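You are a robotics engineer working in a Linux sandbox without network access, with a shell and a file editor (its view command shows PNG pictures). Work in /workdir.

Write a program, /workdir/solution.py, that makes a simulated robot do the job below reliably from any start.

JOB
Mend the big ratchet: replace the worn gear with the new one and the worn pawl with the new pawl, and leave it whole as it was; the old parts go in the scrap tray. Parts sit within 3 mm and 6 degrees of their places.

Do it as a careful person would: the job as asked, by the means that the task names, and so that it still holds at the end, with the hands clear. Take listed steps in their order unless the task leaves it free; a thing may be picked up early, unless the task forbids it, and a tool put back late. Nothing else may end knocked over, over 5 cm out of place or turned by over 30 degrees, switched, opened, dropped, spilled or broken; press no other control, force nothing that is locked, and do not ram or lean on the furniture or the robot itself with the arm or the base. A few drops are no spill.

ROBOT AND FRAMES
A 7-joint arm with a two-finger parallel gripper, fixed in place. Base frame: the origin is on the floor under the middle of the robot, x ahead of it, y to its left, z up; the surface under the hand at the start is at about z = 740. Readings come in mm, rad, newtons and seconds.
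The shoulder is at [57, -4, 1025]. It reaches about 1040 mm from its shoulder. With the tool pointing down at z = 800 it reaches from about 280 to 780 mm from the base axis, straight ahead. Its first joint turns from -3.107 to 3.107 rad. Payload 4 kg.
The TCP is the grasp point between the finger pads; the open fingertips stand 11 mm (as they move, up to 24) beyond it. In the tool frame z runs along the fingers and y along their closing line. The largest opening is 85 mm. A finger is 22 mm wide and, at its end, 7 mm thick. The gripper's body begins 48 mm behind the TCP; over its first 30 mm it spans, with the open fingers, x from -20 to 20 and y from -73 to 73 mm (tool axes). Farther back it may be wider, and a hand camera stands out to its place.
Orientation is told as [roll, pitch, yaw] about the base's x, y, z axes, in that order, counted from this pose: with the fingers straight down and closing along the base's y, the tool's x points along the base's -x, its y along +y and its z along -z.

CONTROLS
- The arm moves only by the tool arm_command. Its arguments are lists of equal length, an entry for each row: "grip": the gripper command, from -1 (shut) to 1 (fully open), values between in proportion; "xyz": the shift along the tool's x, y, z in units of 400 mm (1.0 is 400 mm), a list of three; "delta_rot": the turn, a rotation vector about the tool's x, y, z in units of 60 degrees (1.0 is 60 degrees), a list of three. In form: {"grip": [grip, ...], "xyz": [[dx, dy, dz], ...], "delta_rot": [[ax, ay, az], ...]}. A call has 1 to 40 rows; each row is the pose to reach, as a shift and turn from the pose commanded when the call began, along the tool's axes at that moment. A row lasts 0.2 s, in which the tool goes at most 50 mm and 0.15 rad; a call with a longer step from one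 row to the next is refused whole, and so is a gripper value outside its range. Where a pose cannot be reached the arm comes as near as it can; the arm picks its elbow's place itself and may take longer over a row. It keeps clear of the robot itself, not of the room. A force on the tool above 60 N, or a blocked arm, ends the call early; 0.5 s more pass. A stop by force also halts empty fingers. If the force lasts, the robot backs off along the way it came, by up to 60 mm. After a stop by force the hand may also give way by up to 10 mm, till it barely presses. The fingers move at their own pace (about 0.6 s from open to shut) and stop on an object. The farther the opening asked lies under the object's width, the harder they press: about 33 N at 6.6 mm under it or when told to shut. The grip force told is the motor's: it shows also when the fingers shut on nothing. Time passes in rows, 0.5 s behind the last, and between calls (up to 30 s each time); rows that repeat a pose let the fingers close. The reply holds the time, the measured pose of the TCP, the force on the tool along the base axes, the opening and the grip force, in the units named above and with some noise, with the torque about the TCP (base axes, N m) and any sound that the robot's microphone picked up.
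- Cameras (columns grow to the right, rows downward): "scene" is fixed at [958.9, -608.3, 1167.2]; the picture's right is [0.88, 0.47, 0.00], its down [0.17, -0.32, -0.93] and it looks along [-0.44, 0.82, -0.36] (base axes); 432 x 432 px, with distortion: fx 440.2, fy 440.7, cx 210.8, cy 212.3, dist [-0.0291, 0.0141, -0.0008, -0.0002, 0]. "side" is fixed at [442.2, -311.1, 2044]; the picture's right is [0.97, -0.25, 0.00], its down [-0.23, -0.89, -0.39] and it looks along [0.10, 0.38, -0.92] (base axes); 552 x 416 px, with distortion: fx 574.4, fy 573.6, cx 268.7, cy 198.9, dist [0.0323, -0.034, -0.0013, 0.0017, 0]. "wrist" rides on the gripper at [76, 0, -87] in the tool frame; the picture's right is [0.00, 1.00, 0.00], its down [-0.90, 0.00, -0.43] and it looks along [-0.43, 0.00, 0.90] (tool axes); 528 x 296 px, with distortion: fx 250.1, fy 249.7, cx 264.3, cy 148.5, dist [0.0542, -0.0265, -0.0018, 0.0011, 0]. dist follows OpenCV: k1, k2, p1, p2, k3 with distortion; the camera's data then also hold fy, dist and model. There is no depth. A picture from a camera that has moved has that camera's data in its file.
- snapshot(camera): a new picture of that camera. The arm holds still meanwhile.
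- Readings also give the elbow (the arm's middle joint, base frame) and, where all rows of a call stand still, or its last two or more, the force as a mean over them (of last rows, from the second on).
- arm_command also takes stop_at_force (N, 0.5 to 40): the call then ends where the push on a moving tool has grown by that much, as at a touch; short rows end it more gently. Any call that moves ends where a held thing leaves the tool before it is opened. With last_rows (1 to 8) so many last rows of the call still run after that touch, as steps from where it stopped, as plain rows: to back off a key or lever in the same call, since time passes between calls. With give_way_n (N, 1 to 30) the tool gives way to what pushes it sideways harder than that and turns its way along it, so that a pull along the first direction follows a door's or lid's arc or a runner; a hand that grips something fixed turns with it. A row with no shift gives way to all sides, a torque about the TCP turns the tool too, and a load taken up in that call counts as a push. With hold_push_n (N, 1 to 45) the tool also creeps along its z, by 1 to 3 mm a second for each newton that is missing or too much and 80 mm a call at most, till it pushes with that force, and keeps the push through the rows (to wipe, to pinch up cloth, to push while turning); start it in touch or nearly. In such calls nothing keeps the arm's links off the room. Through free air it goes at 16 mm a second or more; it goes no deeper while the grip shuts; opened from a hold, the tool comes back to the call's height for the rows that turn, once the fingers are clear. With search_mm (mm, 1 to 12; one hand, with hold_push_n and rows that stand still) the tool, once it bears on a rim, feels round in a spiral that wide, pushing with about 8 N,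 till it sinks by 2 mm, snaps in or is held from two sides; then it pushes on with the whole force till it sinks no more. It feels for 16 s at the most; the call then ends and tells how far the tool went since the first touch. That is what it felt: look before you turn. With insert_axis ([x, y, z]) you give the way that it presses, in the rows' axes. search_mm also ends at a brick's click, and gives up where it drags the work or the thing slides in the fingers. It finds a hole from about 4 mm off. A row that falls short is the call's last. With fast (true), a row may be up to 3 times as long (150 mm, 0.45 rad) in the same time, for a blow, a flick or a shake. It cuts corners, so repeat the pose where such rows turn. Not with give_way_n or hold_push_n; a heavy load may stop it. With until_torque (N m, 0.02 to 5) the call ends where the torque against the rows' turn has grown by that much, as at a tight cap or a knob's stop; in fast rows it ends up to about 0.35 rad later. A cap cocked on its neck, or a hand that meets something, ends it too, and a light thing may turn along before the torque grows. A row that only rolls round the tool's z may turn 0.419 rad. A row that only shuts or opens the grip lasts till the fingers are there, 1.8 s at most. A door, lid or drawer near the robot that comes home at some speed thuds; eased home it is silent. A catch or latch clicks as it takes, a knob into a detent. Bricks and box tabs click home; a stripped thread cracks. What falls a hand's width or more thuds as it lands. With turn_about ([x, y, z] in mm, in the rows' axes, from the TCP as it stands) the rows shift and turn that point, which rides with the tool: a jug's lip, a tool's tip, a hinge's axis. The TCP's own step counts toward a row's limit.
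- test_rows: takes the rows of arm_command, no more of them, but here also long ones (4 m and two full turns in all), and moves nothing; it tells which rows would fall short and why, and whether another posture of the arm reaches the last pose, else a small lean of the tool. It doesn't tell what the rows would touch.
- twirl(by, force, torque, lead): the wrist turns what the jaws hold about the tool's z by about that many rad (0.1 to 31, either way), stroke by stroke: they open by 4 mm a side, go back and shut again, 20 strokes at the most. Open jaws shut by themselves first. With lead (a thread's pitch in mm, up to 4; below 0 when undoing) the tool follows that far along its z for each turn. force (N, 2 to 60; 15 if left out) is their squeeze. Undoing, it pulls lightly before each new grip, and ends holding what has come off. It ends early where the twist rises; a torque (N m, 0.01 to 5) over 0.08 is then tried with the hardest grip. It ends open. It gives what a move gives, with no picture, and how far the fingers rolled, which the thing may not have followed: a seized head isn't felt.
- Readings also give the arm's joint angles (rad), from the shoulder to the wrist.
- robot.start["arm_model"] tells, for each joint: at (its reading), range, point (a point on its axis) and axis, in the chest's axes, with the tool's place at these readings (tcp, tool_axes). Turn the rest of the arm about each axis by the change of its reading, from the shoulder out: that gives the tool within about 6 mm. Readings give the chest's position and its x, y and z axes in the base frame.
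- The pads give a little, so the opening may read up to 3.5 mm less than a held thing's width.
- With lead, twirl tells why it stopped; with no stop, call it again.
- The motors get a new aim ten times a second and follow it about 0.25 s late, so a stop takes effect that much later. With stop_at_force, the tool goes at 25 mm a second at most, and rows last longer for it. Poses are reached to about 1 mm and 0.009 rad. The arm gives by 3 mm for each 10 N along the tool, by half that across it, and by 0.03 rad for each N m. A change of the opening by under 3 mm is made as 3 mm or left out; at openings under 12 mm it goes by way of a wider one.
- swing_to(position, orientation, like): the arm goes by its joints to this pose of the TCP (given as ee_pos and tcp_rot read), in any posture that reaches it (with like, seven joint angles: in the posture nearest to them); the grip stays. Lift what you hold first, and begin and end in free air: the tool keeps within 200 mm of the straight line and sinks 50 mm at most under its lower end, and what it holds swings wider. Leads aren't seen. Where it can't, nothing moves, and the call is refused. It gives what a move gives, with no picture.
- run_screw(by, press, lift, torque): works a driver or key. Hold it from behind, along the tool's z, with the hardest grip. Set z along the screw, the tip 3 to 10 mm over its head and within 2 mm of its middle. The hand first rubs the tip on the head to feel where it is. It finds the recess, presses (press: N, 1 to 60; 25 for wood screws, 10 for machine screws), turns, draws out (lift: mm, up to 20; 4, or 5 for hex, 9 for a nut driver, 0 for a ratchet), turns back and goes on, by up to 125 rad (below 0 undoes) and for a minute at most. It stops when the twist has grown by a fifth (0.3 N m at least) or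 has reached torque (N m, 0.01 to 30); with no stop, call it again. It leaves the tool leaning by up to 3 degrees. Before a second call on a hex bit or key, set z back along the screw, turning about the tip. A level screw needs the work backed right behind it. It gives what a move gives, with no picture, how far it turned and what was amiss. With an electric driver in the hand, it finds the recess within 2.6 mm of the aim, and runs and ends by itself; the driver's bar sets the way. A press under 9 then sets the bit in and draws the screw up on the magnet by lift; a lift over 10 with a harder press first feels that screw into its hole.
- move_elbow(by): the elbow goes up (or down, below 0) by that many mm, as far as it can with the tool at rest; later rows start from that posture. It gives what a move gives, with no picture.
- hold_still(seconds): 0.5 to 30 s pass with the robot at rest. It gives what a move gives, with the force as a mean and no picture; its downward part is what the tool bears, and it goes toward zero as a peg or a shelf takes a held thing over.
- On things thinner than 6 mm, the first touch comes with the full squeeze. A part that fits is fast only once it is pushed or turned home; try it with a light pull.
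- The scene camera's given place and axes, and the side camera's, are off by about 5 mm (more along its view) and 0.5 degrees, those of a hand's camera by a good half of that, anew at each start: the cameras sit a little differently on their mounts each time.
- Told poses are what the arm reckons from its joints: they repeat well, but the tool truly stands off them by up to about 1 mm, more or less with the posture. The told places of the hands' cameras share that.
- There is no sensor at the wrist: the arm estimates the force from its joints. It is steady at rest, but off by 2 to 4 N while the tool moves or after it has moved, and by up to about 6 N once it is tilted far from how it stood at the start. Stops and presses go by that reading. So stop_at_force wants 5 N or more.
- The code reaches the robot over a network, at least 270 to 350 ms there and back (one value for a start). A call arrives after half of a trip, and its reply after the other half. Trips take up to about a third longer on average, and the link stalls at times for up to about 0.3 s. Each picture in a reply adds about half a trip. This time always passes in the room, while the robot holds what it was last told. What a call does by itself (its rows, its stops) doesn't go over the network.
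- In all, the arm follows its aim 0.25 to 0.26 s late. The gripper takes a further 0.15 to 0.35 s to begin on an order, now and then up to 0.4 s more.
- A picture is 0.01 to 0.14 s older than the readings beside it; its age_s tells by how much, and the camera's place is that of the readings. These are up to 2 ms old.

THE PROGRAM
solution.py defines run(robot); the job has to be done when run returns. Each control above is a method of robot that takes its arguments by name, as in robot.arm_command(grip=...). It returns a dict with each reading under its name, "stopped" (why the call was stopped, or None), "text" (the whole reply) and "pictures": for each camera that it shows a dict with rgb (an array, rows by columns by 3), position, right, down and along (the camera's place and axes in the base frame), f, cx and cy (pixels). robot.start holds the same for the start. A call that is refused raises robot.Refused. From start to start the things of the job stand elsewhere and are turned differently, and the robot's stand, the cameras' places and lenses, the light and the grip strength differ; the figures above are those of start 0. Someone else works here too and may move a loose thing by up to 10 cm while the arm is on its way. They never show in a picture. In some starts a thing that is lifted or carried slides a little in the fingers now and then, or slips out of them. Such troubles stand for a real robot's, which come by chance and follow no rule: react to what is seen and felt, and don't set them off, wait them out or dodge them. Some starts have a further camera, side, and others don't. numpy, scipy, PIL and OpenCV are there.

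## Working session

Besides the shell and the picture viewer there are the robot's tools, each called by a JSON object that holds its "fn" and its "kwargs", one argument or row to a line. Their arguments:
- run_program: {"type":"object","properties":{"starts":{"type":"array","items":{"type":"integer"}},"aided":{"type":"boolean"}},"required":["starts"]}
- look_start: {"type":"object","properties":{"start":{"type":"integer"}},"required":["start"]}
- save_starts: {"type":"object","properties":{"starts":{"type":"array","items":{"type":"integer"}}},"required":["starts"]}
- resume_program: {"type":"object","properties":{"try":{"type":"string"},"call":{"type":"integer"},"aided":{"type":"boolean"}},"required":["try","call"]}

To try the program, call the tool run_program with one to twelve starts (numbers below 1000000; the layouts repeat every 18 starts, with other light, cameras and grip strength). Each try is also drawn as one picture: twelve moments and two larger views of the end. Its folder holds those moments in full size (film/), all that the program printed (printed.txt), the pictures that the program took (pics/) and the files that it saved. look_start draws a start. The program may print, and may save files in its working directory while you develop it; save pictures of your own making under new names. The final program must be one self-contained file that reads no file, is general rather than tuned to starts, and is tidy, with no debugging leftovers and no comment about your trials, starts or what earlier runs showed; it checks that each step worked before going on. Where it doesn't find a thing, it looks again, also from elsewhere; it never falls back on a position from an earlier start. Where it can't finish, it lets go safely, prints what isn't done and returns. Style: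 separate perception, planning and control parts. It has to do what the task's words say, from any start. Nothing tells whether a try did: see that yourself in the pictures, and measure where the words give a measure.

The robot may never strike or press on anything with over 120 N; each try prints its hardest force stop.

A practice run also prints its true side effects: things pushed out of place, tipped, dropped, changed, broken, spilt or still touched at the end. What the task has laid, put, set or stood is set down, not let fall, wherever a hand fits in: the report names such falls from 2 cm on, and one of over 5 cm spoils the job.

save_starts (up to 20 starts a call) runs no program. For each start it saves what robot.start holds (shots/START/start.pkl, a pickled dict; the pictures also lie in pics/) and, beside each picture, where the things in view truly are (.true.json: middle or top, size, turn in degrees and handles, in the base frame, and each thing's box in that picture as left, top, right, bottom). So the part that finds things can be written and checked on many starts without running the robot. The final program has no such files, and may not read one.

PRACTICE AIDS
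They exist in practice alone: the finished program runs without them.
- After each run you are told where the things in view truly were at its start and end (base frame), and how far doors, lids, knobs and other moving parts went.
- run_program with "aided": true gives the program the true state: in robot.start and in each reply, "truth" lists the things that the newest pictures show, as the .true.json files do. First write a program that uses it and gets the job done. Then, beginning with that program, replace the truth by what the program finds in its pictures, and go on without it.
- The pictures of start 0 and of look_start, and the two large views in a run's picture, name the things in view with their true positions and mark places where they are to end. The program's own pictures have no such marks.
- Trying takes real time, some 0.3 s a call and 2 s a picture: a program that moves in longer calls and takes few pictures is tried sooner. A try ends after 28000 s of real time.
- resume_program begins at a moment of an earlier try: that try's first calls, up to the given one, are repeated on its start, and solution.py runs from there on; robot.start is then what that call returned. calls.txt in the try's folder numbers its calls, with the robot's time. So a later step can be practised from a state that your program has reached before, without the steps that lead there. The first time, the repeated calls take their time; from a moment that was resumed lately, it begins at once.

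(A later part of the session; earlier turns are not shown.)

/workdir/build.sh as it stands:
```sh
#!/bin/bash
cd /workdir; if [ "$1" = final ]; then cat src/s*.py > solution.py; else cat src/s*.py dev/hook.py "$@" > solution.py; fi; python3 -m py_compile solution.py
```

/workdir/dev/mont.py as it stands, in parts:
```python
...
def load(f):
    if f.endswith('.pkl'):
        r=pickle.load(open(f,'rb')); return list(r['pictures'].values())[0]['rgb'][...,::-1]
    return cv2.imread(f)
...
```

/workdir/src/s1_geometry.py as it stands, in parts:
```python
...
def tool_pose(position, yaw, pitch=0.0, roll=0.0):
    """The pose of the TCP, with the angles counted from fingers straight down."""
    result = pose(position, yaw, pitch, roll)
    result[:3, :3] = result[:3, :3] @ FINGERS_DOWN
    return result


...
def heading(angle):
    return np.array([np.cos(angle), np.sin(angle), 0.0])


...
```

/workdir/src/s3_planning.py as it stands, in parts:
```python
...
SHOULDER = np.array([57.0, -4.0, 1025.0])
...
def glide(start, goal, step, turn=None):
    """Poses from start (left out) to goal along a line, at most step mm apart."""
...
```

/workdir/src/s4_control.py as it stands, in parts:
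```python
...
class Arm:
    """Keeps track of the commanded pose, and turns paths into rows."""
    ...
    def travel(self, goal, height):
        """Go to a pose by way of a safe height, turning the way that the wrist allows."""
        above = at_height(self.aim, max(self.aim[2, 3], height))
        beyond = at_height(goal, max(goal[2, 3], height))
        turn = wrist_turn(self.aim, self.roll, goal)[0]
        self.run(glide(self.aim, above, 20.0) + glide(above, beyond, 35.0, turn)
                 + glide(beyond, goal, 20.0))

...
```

{"fn": "run_program", "kwargs": {
  "starts": [2,7,8,10,11,12,13,14,15,16,17,24],
  "aided": true
}}

```text
start 2: the program ran to its end; ended at 264 s after 141 calls; force stops 0; side effects: none; picture: runs/013_start2/film.png
truly, at the start (base frame, mm): new pawl middle [644.0, 110.0, 761.0], turned -137.0 degrees; new gear middle [537.0, 338.0, 765.0], turned -67.0 degrees; ratchet cover middle [479.0, 164.0, 780.0], turned -45.0 degrees; worn gear middle [470.0, 173.0, 782.0], turned -45.0 degrees; worn pawl middle [492.0, 151.0, 778.0], turned -45.0 degrees; scrap tray top [354.0, 255.0, 744.0], turned -45.0 degrees; scrap tray middle [354.0, 255.0, 756.0], turned -45.0 degrees
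truly, at the end (base frame, mm): new pawl middle [493.0, 151.0, 778.0], turned -45.0 degrees; new gear middle [470.0, 173.0, 782.0], turned -45.0 degrees; ratchet cover middle [479.0, 164.0, 780.0], turned -45.0 degrees; worn gear middle [333.0, 234.0, 769.0], turned -45.0 degrees; worn pawl middle [376.0, 276.0, 765.0], turned -45.0 degrees; scrap tray top [354.0, 255.0, 744.0], turned -45.0 degrees; scrap tray middle [354.0, 255.0, 756.0], turned -45.0 degrees; leaflet middle [765.0, 449.0, 873.0], turned -44.0 degrees

start 7: the program ran to its end; ended at 260 s after 134 calls; force stops 0; side effects: none; picture: runs/013_start7/film.png
truly, at the start (base frame, mm): new pawl middle [612.0, 208.0, 761.0], turned -178.0 degrees; new gear middle [542.0, 338.0, 765.0], turned 149.0 degrees; ratchet cover middle [479.0, 235.0, 780.0], turned -45.0 degrees; worn gear middle [470.0, 244.0, 782.0], turned -45.0 degrees; worn pawl middle [492.0, 222.0, 778.0], turned -45.0 degrees; scrap tray top [353.0, 325.0, 744.0], turned -45.0 degrees; scrap tray middle [353.0, 325.0, 756.0], turned -45.0 degrees
truly, at the end (base frame, mm): new pawl middle [493.0, 222.0, 778.0], turned -44.0 degrees; new gear middle [471.0, 244.0, 782.0], turned 135.0 degrees; ratchet cover middle [479.0, 235.0, 780.0], turned -45.0 degrees; worn gear middle [336.0, 304.0, 769.0], turned -45.0 degrees; worn pawl middle [377.0, 347.0, 765.0], turned -45.0 degrees; scrap tray top [354.0, 325.0, 744.0], turned -45.0 degrees; scrap tray middle [354.0, 325.0, 756.0], turned -45.0 degrees; leaflet middle [773.0, 454.0, 873.0], turned -49.0 degrees

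start 8: the program ran to its end; ended at 242 s after 113 calls; force stops 0; side effects: none; picture: runs/013_start8/film.png
truly, at the start (base frame, mm): new pawl middle [478.0, 412.0, 761.0], turned -76.0 degrees; new gear middle [341.0, 213.0, 765.0], turned 43.0 degrees; ratchet cover middle [373.0, 270.0, 780.0], turned -45.0 degrees; worn gear middle [364.0, 279.0, 782.0], turned -45.0 degrees; worn pawl middle [386.0, 257.0, 778.0], turned -45.0 degrees; scrap tray top [247.0, 361.0, 744.0], turned -45.0 degrees
truly, at the end (base frame, mm): new pawl middle [387.0, 257.0, 778.0], turned -45.0 degrees; new gear middle [305.0, 260.0, 756.0], turned 34.0 degrees; ratchet cover middle [480.0, 325.0, 744.0], turned -45.0 degrees; worn gear middle [229.0, 340.0, 769.0], turned -45.0 degrees; worn pawl middle [270.0, 383.0, 765.0], turned -45.0 degrees; scrap tray top [247.0, 361.0, 744.0], turned -45.0 degrees; leaflet middle [735.0, 427.0, 873.0], turned -50.0 degrees
Not done: gave up

start 10: the program ran to its end; ended at 271 s after 140 calls; force stops 0; side effects: none; picture: runs/013_start10/film.png
truly, at the start (base frame, mm): new pawl middle [414.0, 377.0, 761.0], turned -177.0 degrees; new gear middle [520.0, 405.0, 765.0], turned 80.0 degrees; ratchet cover middle [373.0, 270.0, 780.0], turned -45.0 degrees; worn gear middle [364.0, 279.0, 782.0], turned -45.0 degrees; worn pawl middle [386.0, 257.0, 778.0], turned -45.0 degrees; scrap tray top [247.0, 361.0, 744.0], turned -45.0 degrees; scrap tray middle [247.0, 361.0, 756.0], turned -45.0 degrees
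truly, at the end (base frame, mm): new pawl middle [386.0, 257.0, 778.0], turned -44.0 degrees; new gear middle [364.0, 279.0, 782.0], turned 135.0 degrees; ratchet cover middle [373.0, 270.0, 780.0], turned -45.0 degrees; worn gear middle [229.0, 339.0, 769.0], turned -45.0 degrees; worn pawl middle [270.0, 383.0, 765.0], turned -45.0 degrees; scrap tray top [247.0, 361.0, 744.0], turned -45.0 degrees; scrap tray middle [247.0, 361.0, 756.0], turned -45.0 degrees; leaflet middle [708.0, 494.0, 873.0], turned -47.0 degrees

start 11: the program ran to its end; ended at 267 s after 141 calls; force stops 0; side effects: none; picture: runs/013_start11/film.png
truly, at the start (base frame, mm): new pawl middle [218.0, 498.0, 761.0], turned 36.0 degrees; new gear middle [358.0, 551.0, 765.0], turned -16.0 degrees; ratchet cover middle [273.0, 405.0, 780.0], turned 0.0 degrees; worn gear middle [260.0, 405.0, 782.0], turned 0.0 degrees; worn pawl middle [292.0, 405.0, 778.0], turned 0.0 degrees; scrap tray top [120.0, 380.0, 744.0], turned 0.0 degrees; scrap tray middle [120.0, 380.0, 756.0], turned 0.0 degrees
truly, at the end (base frame, mm): new pawl middle [291.0, 404.0, 778.0], turned -2.0 degrees; new gear middle [260.0, 406.0, 782.0], turned 0.0 degrees; ratchet cover middle [273.0, 405.0, 780.0], turned -1.0 degrees; worn gear middle [122.0, 352.0, 769.0], turned 0.0 degrees; worn pawl middle [120.0, 411.0, 765.0], turned 0.0 degrees; scrap tray top [120.0, 380.0, 744.0], turned 0.0 degrees; scrap tray middle [120.0, 380.0, 756.0], turned 0.0 degrees; leaflet middle [304.0, 781.0, 873.0], turned -10.0 degrees

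start 12: the program ran to its end; ended at 183 s after 96 calls; force stops 0; side effects: none; picture: runs/013_start12/film.png
truly, at the start (base frame, mm): new pawl middle [473.0, 317.0, 761.0], turned -16.0 degrees; new gear middle [478.0, 412.0, 765.0], turned -122.0 degrees; ratchet cover middle [409.0, 235.0, 780.0], turned -45.0 degrees; worn gear middle [399.0, 244.0, 782.0], turned -45.0 degrees; worn pawl middle [422.0, 222.0, 778.0], turned -45.0 degrees; scrap tray top [283.0, 325.0, 744.0], turned -45.0 degrees; scrap tray middle [283.0, 325.0, 756.0], turned -45.0 degrees
truly, at the end (base frame, mm): new pawl middle [511.0, 307.0, 751.0], turned 164.0 degrees; new gear middle [478.0, 412.0, 765.0], turned -122.0 degrees; ratchet cover middle [539.0, 259.0, 744.0], turned -45.0 degrees; worn gear middle [264.0, 306.0, 769.0], turned -45.0 degrees; worn pawl middle [306.0, 348.0, 765.0], turned -45.0 degrees; scrap tray top [283.0, 325.0, 744.0], turned -45.0 degrees; leaflet middle [723.0, 411.0, 873.0], turned -44.0 degrees; scrap tray middle [283.0, 325.0, 756.0], turned -45.0 degrees
Not done: gave up

start 13: the program ran to its end; ended at 257 s after 133 calls; force stops 0; side effects: none; picture: runs/013_start13/film.png
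truly, at the start (base frame, mm): new pawl middle [602.0, 347.0, 761.0], turned -49.0 degrees; new gear middle [445.0, 489.0, 765.0], turned -61.0 degrees; ratchet cover middle [515.0, 270.0, 780.0], turned -45.0 degrees; worn gear middle [506.0, 279.0, 782.0], turned -45.0 degrees; worn pawl middle [528.0, 257.0, 778.0], turned -45.0 degrees; scrap tray top [389.0, 361.0, 744.0], turned -45.0 degrees; scrap tray middle [389.0, 361.0, 756.0], turned -45.0 degrees
truly, at the end (base frame, mm): new pawl middle [528.0, 257.0, 778.0], turned -45.0 degrees; new gear middle [506.0, 280.0, 782.0], turned -45.0 degrees; ratchet cover middle [515.0, 270.0, 780.0], turned -45.0 degrees; worn gear middle [369.0, 340.0, 769.0], turned -45.0 degrees; worn pawl middle [411.0, 383.0, 765.0], turned -45.0 degrees; scrap tray top [389.0, 361.0, 744.0], turned -45.0 degrees; scrap tray middle [389.0, 361.0, 756.0], turned -45.0 degrees; leaflet middle [799.0, 438.0, 873.0], turned -56.0 degrees

start 14: the program ran to its end; ended at 260 s after 134 calls; force stops 0; side effects: none; picture: runs/013_start14/film.png
truly, at the start (base frame, mm): new pawl middle [540.0, 327.0, 761.0], turned -16.0 degrees; new gear middle [493.0, 382.0, 765.0], turned 125.0 degrees; ratchet cover middle [479.0, 235.0, 780.0], turned -45.0 degrees; worn gear middle [470.0, 244.0, 782.0], turned -45.0 degrees; worn pawl middle [492.0, 222.0, 778.0], turned -45.0 degrees; scrap tray top [353.0, 325.0, 744.0], turned -45.0 degrees; scrap tray middle [353.0, 325.0, 756.0], turned -45.0 degrees
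truly, at the end (base frame, mm): new pawl middle [492.0, 222.0, 778.0], turned -46.0 degrees; new gear middle [470.0, 245.0, 782.0], turned 135.0 degrees; ratchet cover middle [479.0, 235.0, 780.0], turned -45.0 degrees; worn gear middle [334.0, 303.0, 769.0], turned -45.0 degrees; worn pawl middle [376.0, 347.0, 765.0], turned -45.0 degrees; scrap tray top [353.0, 325.0, 744.0], turned -45.0 degrees; scrap tray middle [353.0, 325.0, 756.0], turned -45.0 degrees; leaflet middle [796.0, 438.0, 873.0], turned -34.0 degrees

start 15: the program ran to its end; ended at 312 s after 161 calls; force stops 0; side effects: none; picture: runs/013_start15/film.png
truly, at the start (base frame, mm): new pawl middle [660.0, 315.0, 761.0], turned -19.0 degrees; new gear middle [597.0, 415.0, 765.0], turned -72.0 degrees; ratchet cover middle [515.0, 270.0, 780.0], turned -45.0 degrees; worn gear middle [506.0, 279.0, 782.0], turned -45.0 degrees; worn pawl middle [528.0, 257.0, 778.0], turned -45.0 degrees; scrap tray top [389.0, 361.0, 744.0], turned -45.0 degrees; scrap tray middle [389.0, 361.0, 756.0], turned -45.0 degrees
truly, at the end (base frame, mm): new pawl middle [528.0, 257.0, 778.0], turned -45.0 degrees; new gear middle [506.0, 280.0, 782.0], turned -45.0 degrees; ratchet cover middle [515.0, 270.0, 780.0], turned -45.0 degrees; worn gear middle [371.0, 339.0, 769.0], turned -45.0 degrees; worn pawl middle [412.0, 384.0, 765.0], turned -45.0 degrees; scrap tray top [389.0, 361.0, 744.0], turned -45.0 degrees; scrap tray middle [389.0, 361.0, 756.0], turned -45.0 degrees; leaflet middle [782.0, 578.0, 873.0], turned -48.0 degrees

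start 16: the program ran to its end; ended at 81 s after 38 calls; force stops 0; side effects: none; picture: runs/013_start16/film.png
truly, at the start (base frame, mm): new pawl middle [640.0, 226.0, 761.0], turned -131.0 degrees; new gear middle [507.0, 455.0, 765.0], turned -126.0 degrees; ratchet cover middle [550.0, 235.0, 780.0], turned -45.0 degrees; worn gear middle [541.0, 244.0, 782.0], turned -45.0 degrees; worn pawl middle [563.0, 222.0, 778.0], turned -45.0 degrees; scrap tray top [424.0, 325.0, 744.0], turned -45.0 degrees; scrap tray middle [424.0, 325.0, 756.0], turned -45.0 degrees
truly, at the end (base frame, mm): new pawl middle [640.0, 226.0, 761.0], turned -131.0 degrees; new gear middle [507.0, 455.0, 765.0], turned -126.0 degrees; ratchet cover middle [526.0, 114.0, 744.0], turned -45.0 degrees; worn gear middle [541.0, 244.0, 782.0], turned -42.0 degrees; worn pawl middle [563.0, 222.0, 778.0], turned -45.0 degrees; scrap tray top [424.0, 325.0, 744.0], turned -45.0 degrees; scrap tray middle [424.0, 325.0, 756.0], turned -45.0 degrees; leaflet middle [849.0, 422.0, 873.0], turned -32.0 degrees
Not done: the arm was stopped: stopped in row 5: the held thing left the tool; the commanded pose is now the measured one

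start 17: the program ran to its end; ended at 278 s after 133 calls; force stops 0; side effects: none; picture: runs/013_start17/film.png
truly, at the start (base frame, mm): new pawl middle [707.0, 336.0, 761.0], turned 76.0 degrees; new gear middle [651.0, 313.0, 765.0], turned 49.0 degrees; ratchet cover middle [515.0, 270.0, 780.0], turned -45.0 degrees; worn gear middle [506.0, 279.0, 782.0], turned -45.0 degrees; worn pawl middle [528.0, 257.0, 778.0], turned -45.0 degrees; scrap tray top [389.0, 361.0, 744.0], turned -45.0 degrees; scrap tray middle [389.0, 361.0, 756.0], turned -45.0 degrees
truly, at the end (base frame, mm): new pawl middle [528.0, 257.0, 778.0], turned -46.0 degrees; new gear middle [506.0, 280.0, 782.0], turned -45.0 degrees; ratchet cover middle [515.0, 270.0, 780.0], turned -45.0 degrees; worn gear middle [370.0, 340.0, 769.0], turned -45.0 degrees; worn pawl middle [410.0, 383.0, 765.0], turned -45.0 degrees; scrap tray top [389.0, 361.0, 744.0], turned -45.0 degrees; scrap tray middle [389.0, 361.0, 756.0], turned -45.0 degrees; leaflet middle [758.0, 588.0, 873.0], turned -45.0 degrees

start 24: the program ran to its end; ended at 267 s after 135 calls; force stops 0; side effects: none; picture: runs/013_start24/film.png
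truly, at the start (base frame, mm): new pawl middle [640.0, 280.0, 761.0], turned -113.0 degrees; new gear middle [452.0, 508.0, 765.0], turned -96.0 degrees; ratchet cover middle [479.0, 306.0, 780.0], turned -45.0 degrees; worn gear middle [470.0, 315.0, 782.0], turned -45.0 degrees; worn pawl middle [492.0, 292.0, 778.0], turned -45.0 degrees; scrap tray top [353.0, 396.0, 744.0], turned -45.0 degrees; scrap tray middle [353.0, 396.0, 756.0], turned -45.0 degrees
truly, at the end (base frame, mm): new pawl middle [493.0, 293.0, 778.0], turned -44.0 degrees; new gear middle [470.0, 315.0, 782.0], turned -45.0 degrees; ratchet cover middle [479.0, 306.0, 780.0], turned -45.0 degrees; worn gear middle [334.0, 377.0, 769.0], turned -45.0 degrees; worn pawl middle [375.0, 419.0, 765.0], turned -45.0 degrees; scrap tray top [353.0, 396.0, 744.0], turned -45.0 degrees; scrap tray middle [353.0, 396.0, 756.0], turned -45.0 degrees; leaflet middle [770.0, 467.0, 873.0], turned -33.0 degrees
```

```bash
cd /workdir; grep -H "EVENT\|setback\| ! " runs/013_*/log.txt | grep -v "heard: pop\|heard: snap" | sed 's/runs.013_start//; s/.log.txt//' | cut -c1-240
```

```text
10:#137   ! stopped in row 3: the held thing left the tool; the commanded pose is now the measured one [] [370.7, 273.8, 817.6] 34.0
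12:#80   EVENT new pawl since #79: world [473.0, 317.0, 762.0] -> [511.0, 307.0, 751.0]  in tool d[-41.9  28.6  65. ] yaw -16.0->164.0 tilt 0->90 z [740.0, 783.0]->[740.0, 761.0] tool [462.6 296.3 838.7] y-22.2 t0.2 open 0.0
12:#80   ! stopped in row 6: the held thing left the tool; the commanded pose is now the measured one [] [462.6, 296.3, 838.7] 0.0
12:#80 t155 setback the arm was stopped: stopped in row 6: the held thing left the tool; the commanded pose is now the measured one 
12:#88 t168 setback the new pawl was not found 
12:#96 t183 setback the new pawl was not found 
14:#29   EVENT ratchet cover since #28: world [405.0, 159.0, 797.0] -> [405.0, 159.0, 744.0]  in tool d[-0.2 -0.2 -1.2] yaw -45.0->-45.0 tilt 3->0 z [791.0, 804.0]->[740.0, 748.0] tool [395.1 168.7 762.0] y-45.0 t0.3 open 54.7
15:#123   EVENT ratchet cover since #122: world [441.0, 195.0, 744.0] -> [508.0, 124.0, 744.0]  in tool d[-97.6  -3.6 -17.2] yaw -45.0->-46.0 tilt 0->0 z [740.0, 748.0]->[740.0, 748.0] tool [431.1 204.6 773.0] y-44.9 t0.1 open 69.3
15:#126 t249 setback the fingers missed the cover 
16:#38   EVENT worn gear since #37: world [540.0, 244.0, 795.0] -> [541.0, 244.0, 782.0]  in tool d[-0.6  0.5 44.6] yaw -45.0->-42.0 tilt 0->0 z [770.0, 820.0]->[757.0, 807.0] tool [540.6 243.9 855.5] y-45.0 t0.0 open 0.0
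16:#38   ! stopped in row 5: the held thing left the tool; the commanded pose is now the measured one [] [540.6, 243.9, 855.5] 0.0
17:#24   EVENT ratchet cover since #23: world [515.0, 270.0, 794.0] -> [440.0, 195.0, 797.0]  in tool d[ 0.4 -0.4  1.7] yaw -45.0->-45.0 tilt 1->4 z [789.0, 799.0]->[791.0, 804.0] tool [431.1 204.3 816.0] y-44.9 t0.2 open 54.9
17:#29   EVENT ratchet cover since #28: world [440.0, 195.0, 798.0] -> [440.0, 194.0, 744.0]  in tool d[-0.1 -0.3 -0.4] yaw -45.0->-45.0 tilt 4->0 z [791.0, 804.0]->[740.0, 748.0] tool [431.2 203.6 761.7] y-44.9 t0.2 open 54.9
17:#40   EVENT worn gear since #39: world [505.0, 279.0, 796.0] -> [369.0, 339.0, 819.0]  in tool d[-0.1  0.8  2.9] yaw -45.0->-45.0 tilt 0->0 z [771.0, 821.0]->[794.0, 844.0] tool [368.9 338.8 849.5] y-45.0 t0.2 open 18.9
17:#78   EVENT new pawl since #77: world [707.0, 336.0, 762.0] -> [587.0, 283.0, 806.0]  in tool d[0.2 0.2 0.3] yaw 76.0->-122.0 tilt 0->13 z [740.0, 783.0]->[781.0, 830.0] tool [585.0 284.4 831.5] y-152.6 t5.7 open 12.4
17:#79   EVENT new pawl since #78: world [587.0, 283.0, 806.0] -> [528.0, 257.0, 823.0]  in tool d[ 0.3 -0.1 -0.1] yaw -122.0->-46.0 tilt 13->0 z [781.0, 830.0]->[801.0, 844.0] tool [527.4 260.6 848.3] y-75.2 t9.8 open 12.4
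17:#130   ! stopped in row 3: the held thing left the tool; the commanded pose is now the measured one [] [511.8, 273.3, 812.9] 31.6
2:#138   ! stopped in row 4: the held thing left the tool; the commanded pose is now the measured one [] [476.7, 166.0, 819.6] 30.8
8:#97   EVENT new gear since #96: world [341.0, 214.0, 765.0] -> [305.0, 260.0, 756.0]  in tool d[  3.1 -58.7  69.9] yaw 43.0->34.0 tilt 0->107 z [740.0, 790.0]->[731.0, 782.0] tool [341.5 214.3 854.2] y-137.7 t0.3 open 0.0
8:#97   ! stopped in row 9: the held thing left the tool; the commanded pose is now the measured one [] [341.5, 214.3, 854.2] 0.0
8:#97 t206 setback the arm was stopped: stopped in row 9: the held thing left the tool; the commanded pose is now the measured one 
8:#105 t223 setback the new gear was not found 
8:#113 t241 setback the new gear was not found 
```

```bash
cd /workdir && cat > dev/x_rows.py <<'E'

def run(robot):
    arm=Arm(robot)
    print([ (j['range']) for j in robot.start['arm_model']['joints']] if 'joints' in robot.start['arm_model'] else robot.start['arm_model'])
    def test(path):
        steps=[np.linalg.inv(arm.aim)@t for t in path[:40]]
        return robot.test_rows(grip=[1.0]*len(steps),xyz=[(s[:3,3]/400).tolist() for s in steps],delta_rot=[(Rotation.from_matrix(s[:3,:3]).as_rotvec()/np.radians(60)).tolist() for s in steps])
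    shown=0
    az=0.6
    for r in (400,500,600):
        p=np.r_[SHOULDER[:2],0]+r*heading(az)
        for pitch in (-30,62):
            out=[]
            for rel in range(-180,180,45):
                arm.travel(tool_pose(p+[0,0,900],az+np.radians(rel)),900)
                r0=arm.roll
                res=test(glide(arm.aim,tool_pose(p+[0,0,790],az+np.radians(rel),np.radians(pitch)),20))
                if shown<2 and ('short' in res['text'])==(shown==1): print({k:v for k,v in res.items() if k!='pictures'}); shown+=1
                print(r,pitch,rel,'j7 %.2f'%r0,res['text'][:170].replace('\n',' / '))
E
./build.sh dev/x_rows.py
```

```text
(no output)
```

{"fn": "run_program", "kwargs": {
  "starts": [0],
  "aided": true
}}

```text
start 0: the program ran to its end; ended at 196 s after 102 calls; force stops 0; side effects: none; picture: runs/014_start0/film.png
truly, at the start (base frame, mm): new pawl middle [553.0, 202.0, 761.0], turned -145.0 degrees; new gear middle [507.0, 455.0, 765.0], turned -103.0 degrees; ratchet cover middle [479.0, 164.0, 780.0], turned -45.0 degrees; worn gear middle [470.0, 173.0, 782.0], turned -45.0 degrees; worn pawl middle [492.0, 151.0, 778.0], turned -45.0 degrees; scrap tray top [354.0, 255.0, 744.0], turned -45.0 degrees; scrap tray middle [354.0, 255.0, 756.0], turned -45.0 degrees
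truly, at the end (base frame, mm): new pawl middle [553.0, 202.0, 761.0], turned -145.0 degrees; new gear middle [507.0, 455.0, 765.0], turned -103.0 degrees; ratchet cover middle [479.0, 164.0, 780.0], turned -45.0 degrees; worn gear middle [470.0, 173.0, 782.0], turned -45.0 degrees; worn pawl middle [492.0, 151.0, 778.0], turned -45.0 degrees; scrap tray top [354.0, 255.0, 744.0], turned -45.0 degrees; scrap tray middle [354.0, 255.0, 756.0], turned -45.0 degrees; leaflet middle [822.0, 403.0, 873.0], turned -44.0 degrees
62 -135 j7 0.42 every row is in reach
400 62 -90 j7 1.06 every row is in reach
400 62 -45 j7 1.70 every row is in reach
400 62 0 j7 2.33 every row is in reach
400 62 45 j7 2.99 would fall short: row 9 (row 9: joint 6, 7 at its end (1 is at the shoulder); short by 4.0 mm and 0.035 rad; another posture of the arm reaches the last pose)
400 62 90 j7 -1.59 every row is in reach
400 62 135 j7 -0.92 every row is in reach
500 -30 -180 j7 -0.25 every row is in reach
500 -30 -135 j7 0.42 every row is in reach
500 -30 -90 j7 1.09 every row is in reach
500 -30 -45 j7 1.76 every row is in reach
500 -30 0 j7 2.44 every row is in reach
500 -30 45 j7 -2.26 every row is in reach
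500 -30 90 j7 -1.58 every row is in reach
500 -30 135 j7 -0.92 every row is in reach
500 62 -180 j7 -0.24 every row is in reach
500 62 -135 j7 0.42 every row is in reach
500 62 -90 j7 1.09 every row is in reach
500 62 -45 j7 1.76 every row is in reach
500 62 0 j7 2.45 would fall short: row 7, 8, 9 (row 7: joint 6 at its end (1 is at the shoulder); short by 10.0 mm and 0.105 rad; no clear posture reaches the last pose from here; it does
500 62 45 j7 -2.26 every row is in reach
500 62 90 j7 -1.59 every row is in reach
500 62 135 j7 -0.92 every row is in reach
600 -30 -180 j7 -0.20 would fall short: row 6 (row 6: joint 6 at its end (1 is at the shoulder); short by 14.0 mm and 0.07 rad; no clear posture reaches the last pose from here; it does with t
600 -30 -135 j7 0.50 every row is in reach
600 -30 -90 j7 1.21 every row is in reach
600 -30 -45 j7 1.93 every row is in reach
600 -30 0 j7 2.65 every row is in reach
600 -30 45 j7 -2.29 every row is in reach
600 -30 90 j7 -1.59 every row is in reach
600 -30 135 j7 -0.90 every row is in reach
600 62 -180 j7 -0.21 every row is in reach
600 62 -135 j7 0.49 every row is in reach
600 62 -90 j7 1.20 every row is in reach
600 62 -45 j7 1.92 would fall short: row 6, 7, 8, 9 (row 6: joint 6 at its end (1 is at the shoulder); short by 12.0 mm and 0.122 rad; no clear posture reaches the last pose from here; it d
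600 62 0 j7 2.65 would fall short: row 4, 5, 6, 7, 8, 9 (row 4: joint 6, 7 at its end (1 is at the shoulder); short by 5.0 mm and 0.052 rad; no clear posture reaches the last pose from he
600 62 45 j7 -2.29 would fall short: row 6, 7, 8, 9 (row 6: joint 6 at its end (1 is at the shoulder); short by 11.0 mm and 0.105 rad; no clear posture reaches the last pose from here; it d
600 62 90 j7 -1.60 every row is in reach
600 62 135 j7 -0.90 every row is in reach
```

```bash
cd /workdir && head -14 runs/014_start0/printed.txt | cut -c1-420; python3 - <<'E'
import pickle
s=pickle.load(open('shots/0/start.pkl','rb')); print(s['arm_model']); print({k:v for k,v in s.items() if k.startswith('chest')})
E
```

```text
{'at': [-0.60319, 0.41556, -1.28683, 1.62263, 0.4098, 1.40953, 2.41396], 'range': [[-3.05433, 3.05433], [-2.19911, 2.19911], [-3.05433, 3.05433], [0.03491, 2.53073], [-3.05433, 3.05433], [-2.04204, 2.04204], [-3.05433, 3.05433]], 'point': [[60.0, 0.0, -128.4], [56.9, -4.4, 0.0], [123.3, -57.9, 192.5], [189.6, -101.4, 387.4], [339.7, 40.0, 356.5], [417.7, 109.6, 339.5], [418.3, 109.0, 172.0]], 'axis': [[0.0, 0.0, 1.0]
{'stopped': None, 'text': 'every row is in reach', 'every row is in reach': '', 'truth': [{'name': 'new pawl', 'centre': [553.0, 202.0, 761.0], 'size': [21.0, 24.0, 43.0], 'yaw': -145.0, 'tilt': 0, 'foot_top_z': [740.0, 783.0]}, {'name': 'new gear', 'centre': [507.0, 455.0, 765.0], 'size': [38.0, 38.0, 50.0], 'yaw': -103.0, 'tilt': 0, 'foot_top_z': [740.0, 790.0]}, {'name': 'ratchet cover', 'centre': [479.0, 164.0, 7
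400 -30 -180 j7 -0.24 every row is in reach
400 -30 -135 j7 0.41 every row is in reach
400 -30 -90 j7 1.07 every row is in reach
400 -30 -45 j7 1.69 every row is in reach
400 -30 0 j7 2.33 every row is in reach
400 -30 45 j7 2.99 every row is in reach
400 -30 90 j7 -1.59 every row is in reach
400 -30 135 j7 -0.92 every row is in reach
{'stopped': None, 'text': 'would fall short: row 5, 6, 7, 8, 9 (row 5: joint 4 at its end (1 is at the shoulder); short by 5.0 mm and 0.052 rad; no clear posture reaches the last pose from here; it does with the tool turned by [0.209, 0.14, 0.454] rad about the base axes)', 'would fall short': 'row 5, 6, 7, 8, 9 (row 5: joint 4 at its end (1 is at the shoulder); short by 5.0 mm and 0.052 rad; no clear posture reaches
400 62 -180 j7 -0.25 would fall short: row 5, 6, 7, 8, 9 (row 5: joint 4 at its end (1 is at the shoulder); short by 5.0 mm and 0.052 rad; no clear posture reaches the last pose from here; it
400 62 -135 j7 0.42 every row is in reach
400 62 -90 j7 1.06 every row is in reach
{'at': [-0.60319, 0.41556, -1.28683, 1.62263, 0.4098, 1.40953, 2.41396], 'range': [[-3.05433, 3.05433], [-2.19911, 2.19911], [-3.05433, 3.05433], [0.03491, 2.53073], [-3.05433, 3.05433], [-2.04204, 2.04204], [-3.05433, 3.05433]], 'point': [[60.0, 0.0, -128.4], [56.9, -4.4, 0.0], [123.3, -57.9, 192.5], [189.6, -101.4, 387.4], [339.7, 40.0, 356.5], [417.7, 109.6, 339.5], [418.3, 109.0, 172.0]], 'axis': [[0.0, 0.0, 1.0], [0.5672, 0.8236, 0.0], [-0.3325, 0.229, -0.9149], [-0.5643, 0.7289, 0.3876], [-0.7374, -0.6561, 0.1603], [-0.6655, 0.7464, -0.0061], [-0.0043, 0.0044, 1.0]], 'slides': [False, False, False, False, False, False, False], 'tcp': [418.9, 108.4, 30.0], 'tool_axes': [[-1.0, -0.0006, -0.0043], [-0.0005, 1.0, -0.0044], [0.0043, -0.0044, -1.0]]}
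{'chest position': [0.1, -0.1, 1025.0], 'chest axes': [[1.0, 0.0, 0.0], [0.0, 1.0, 0.0], [0.0, 0.0, 1.0]]}
```

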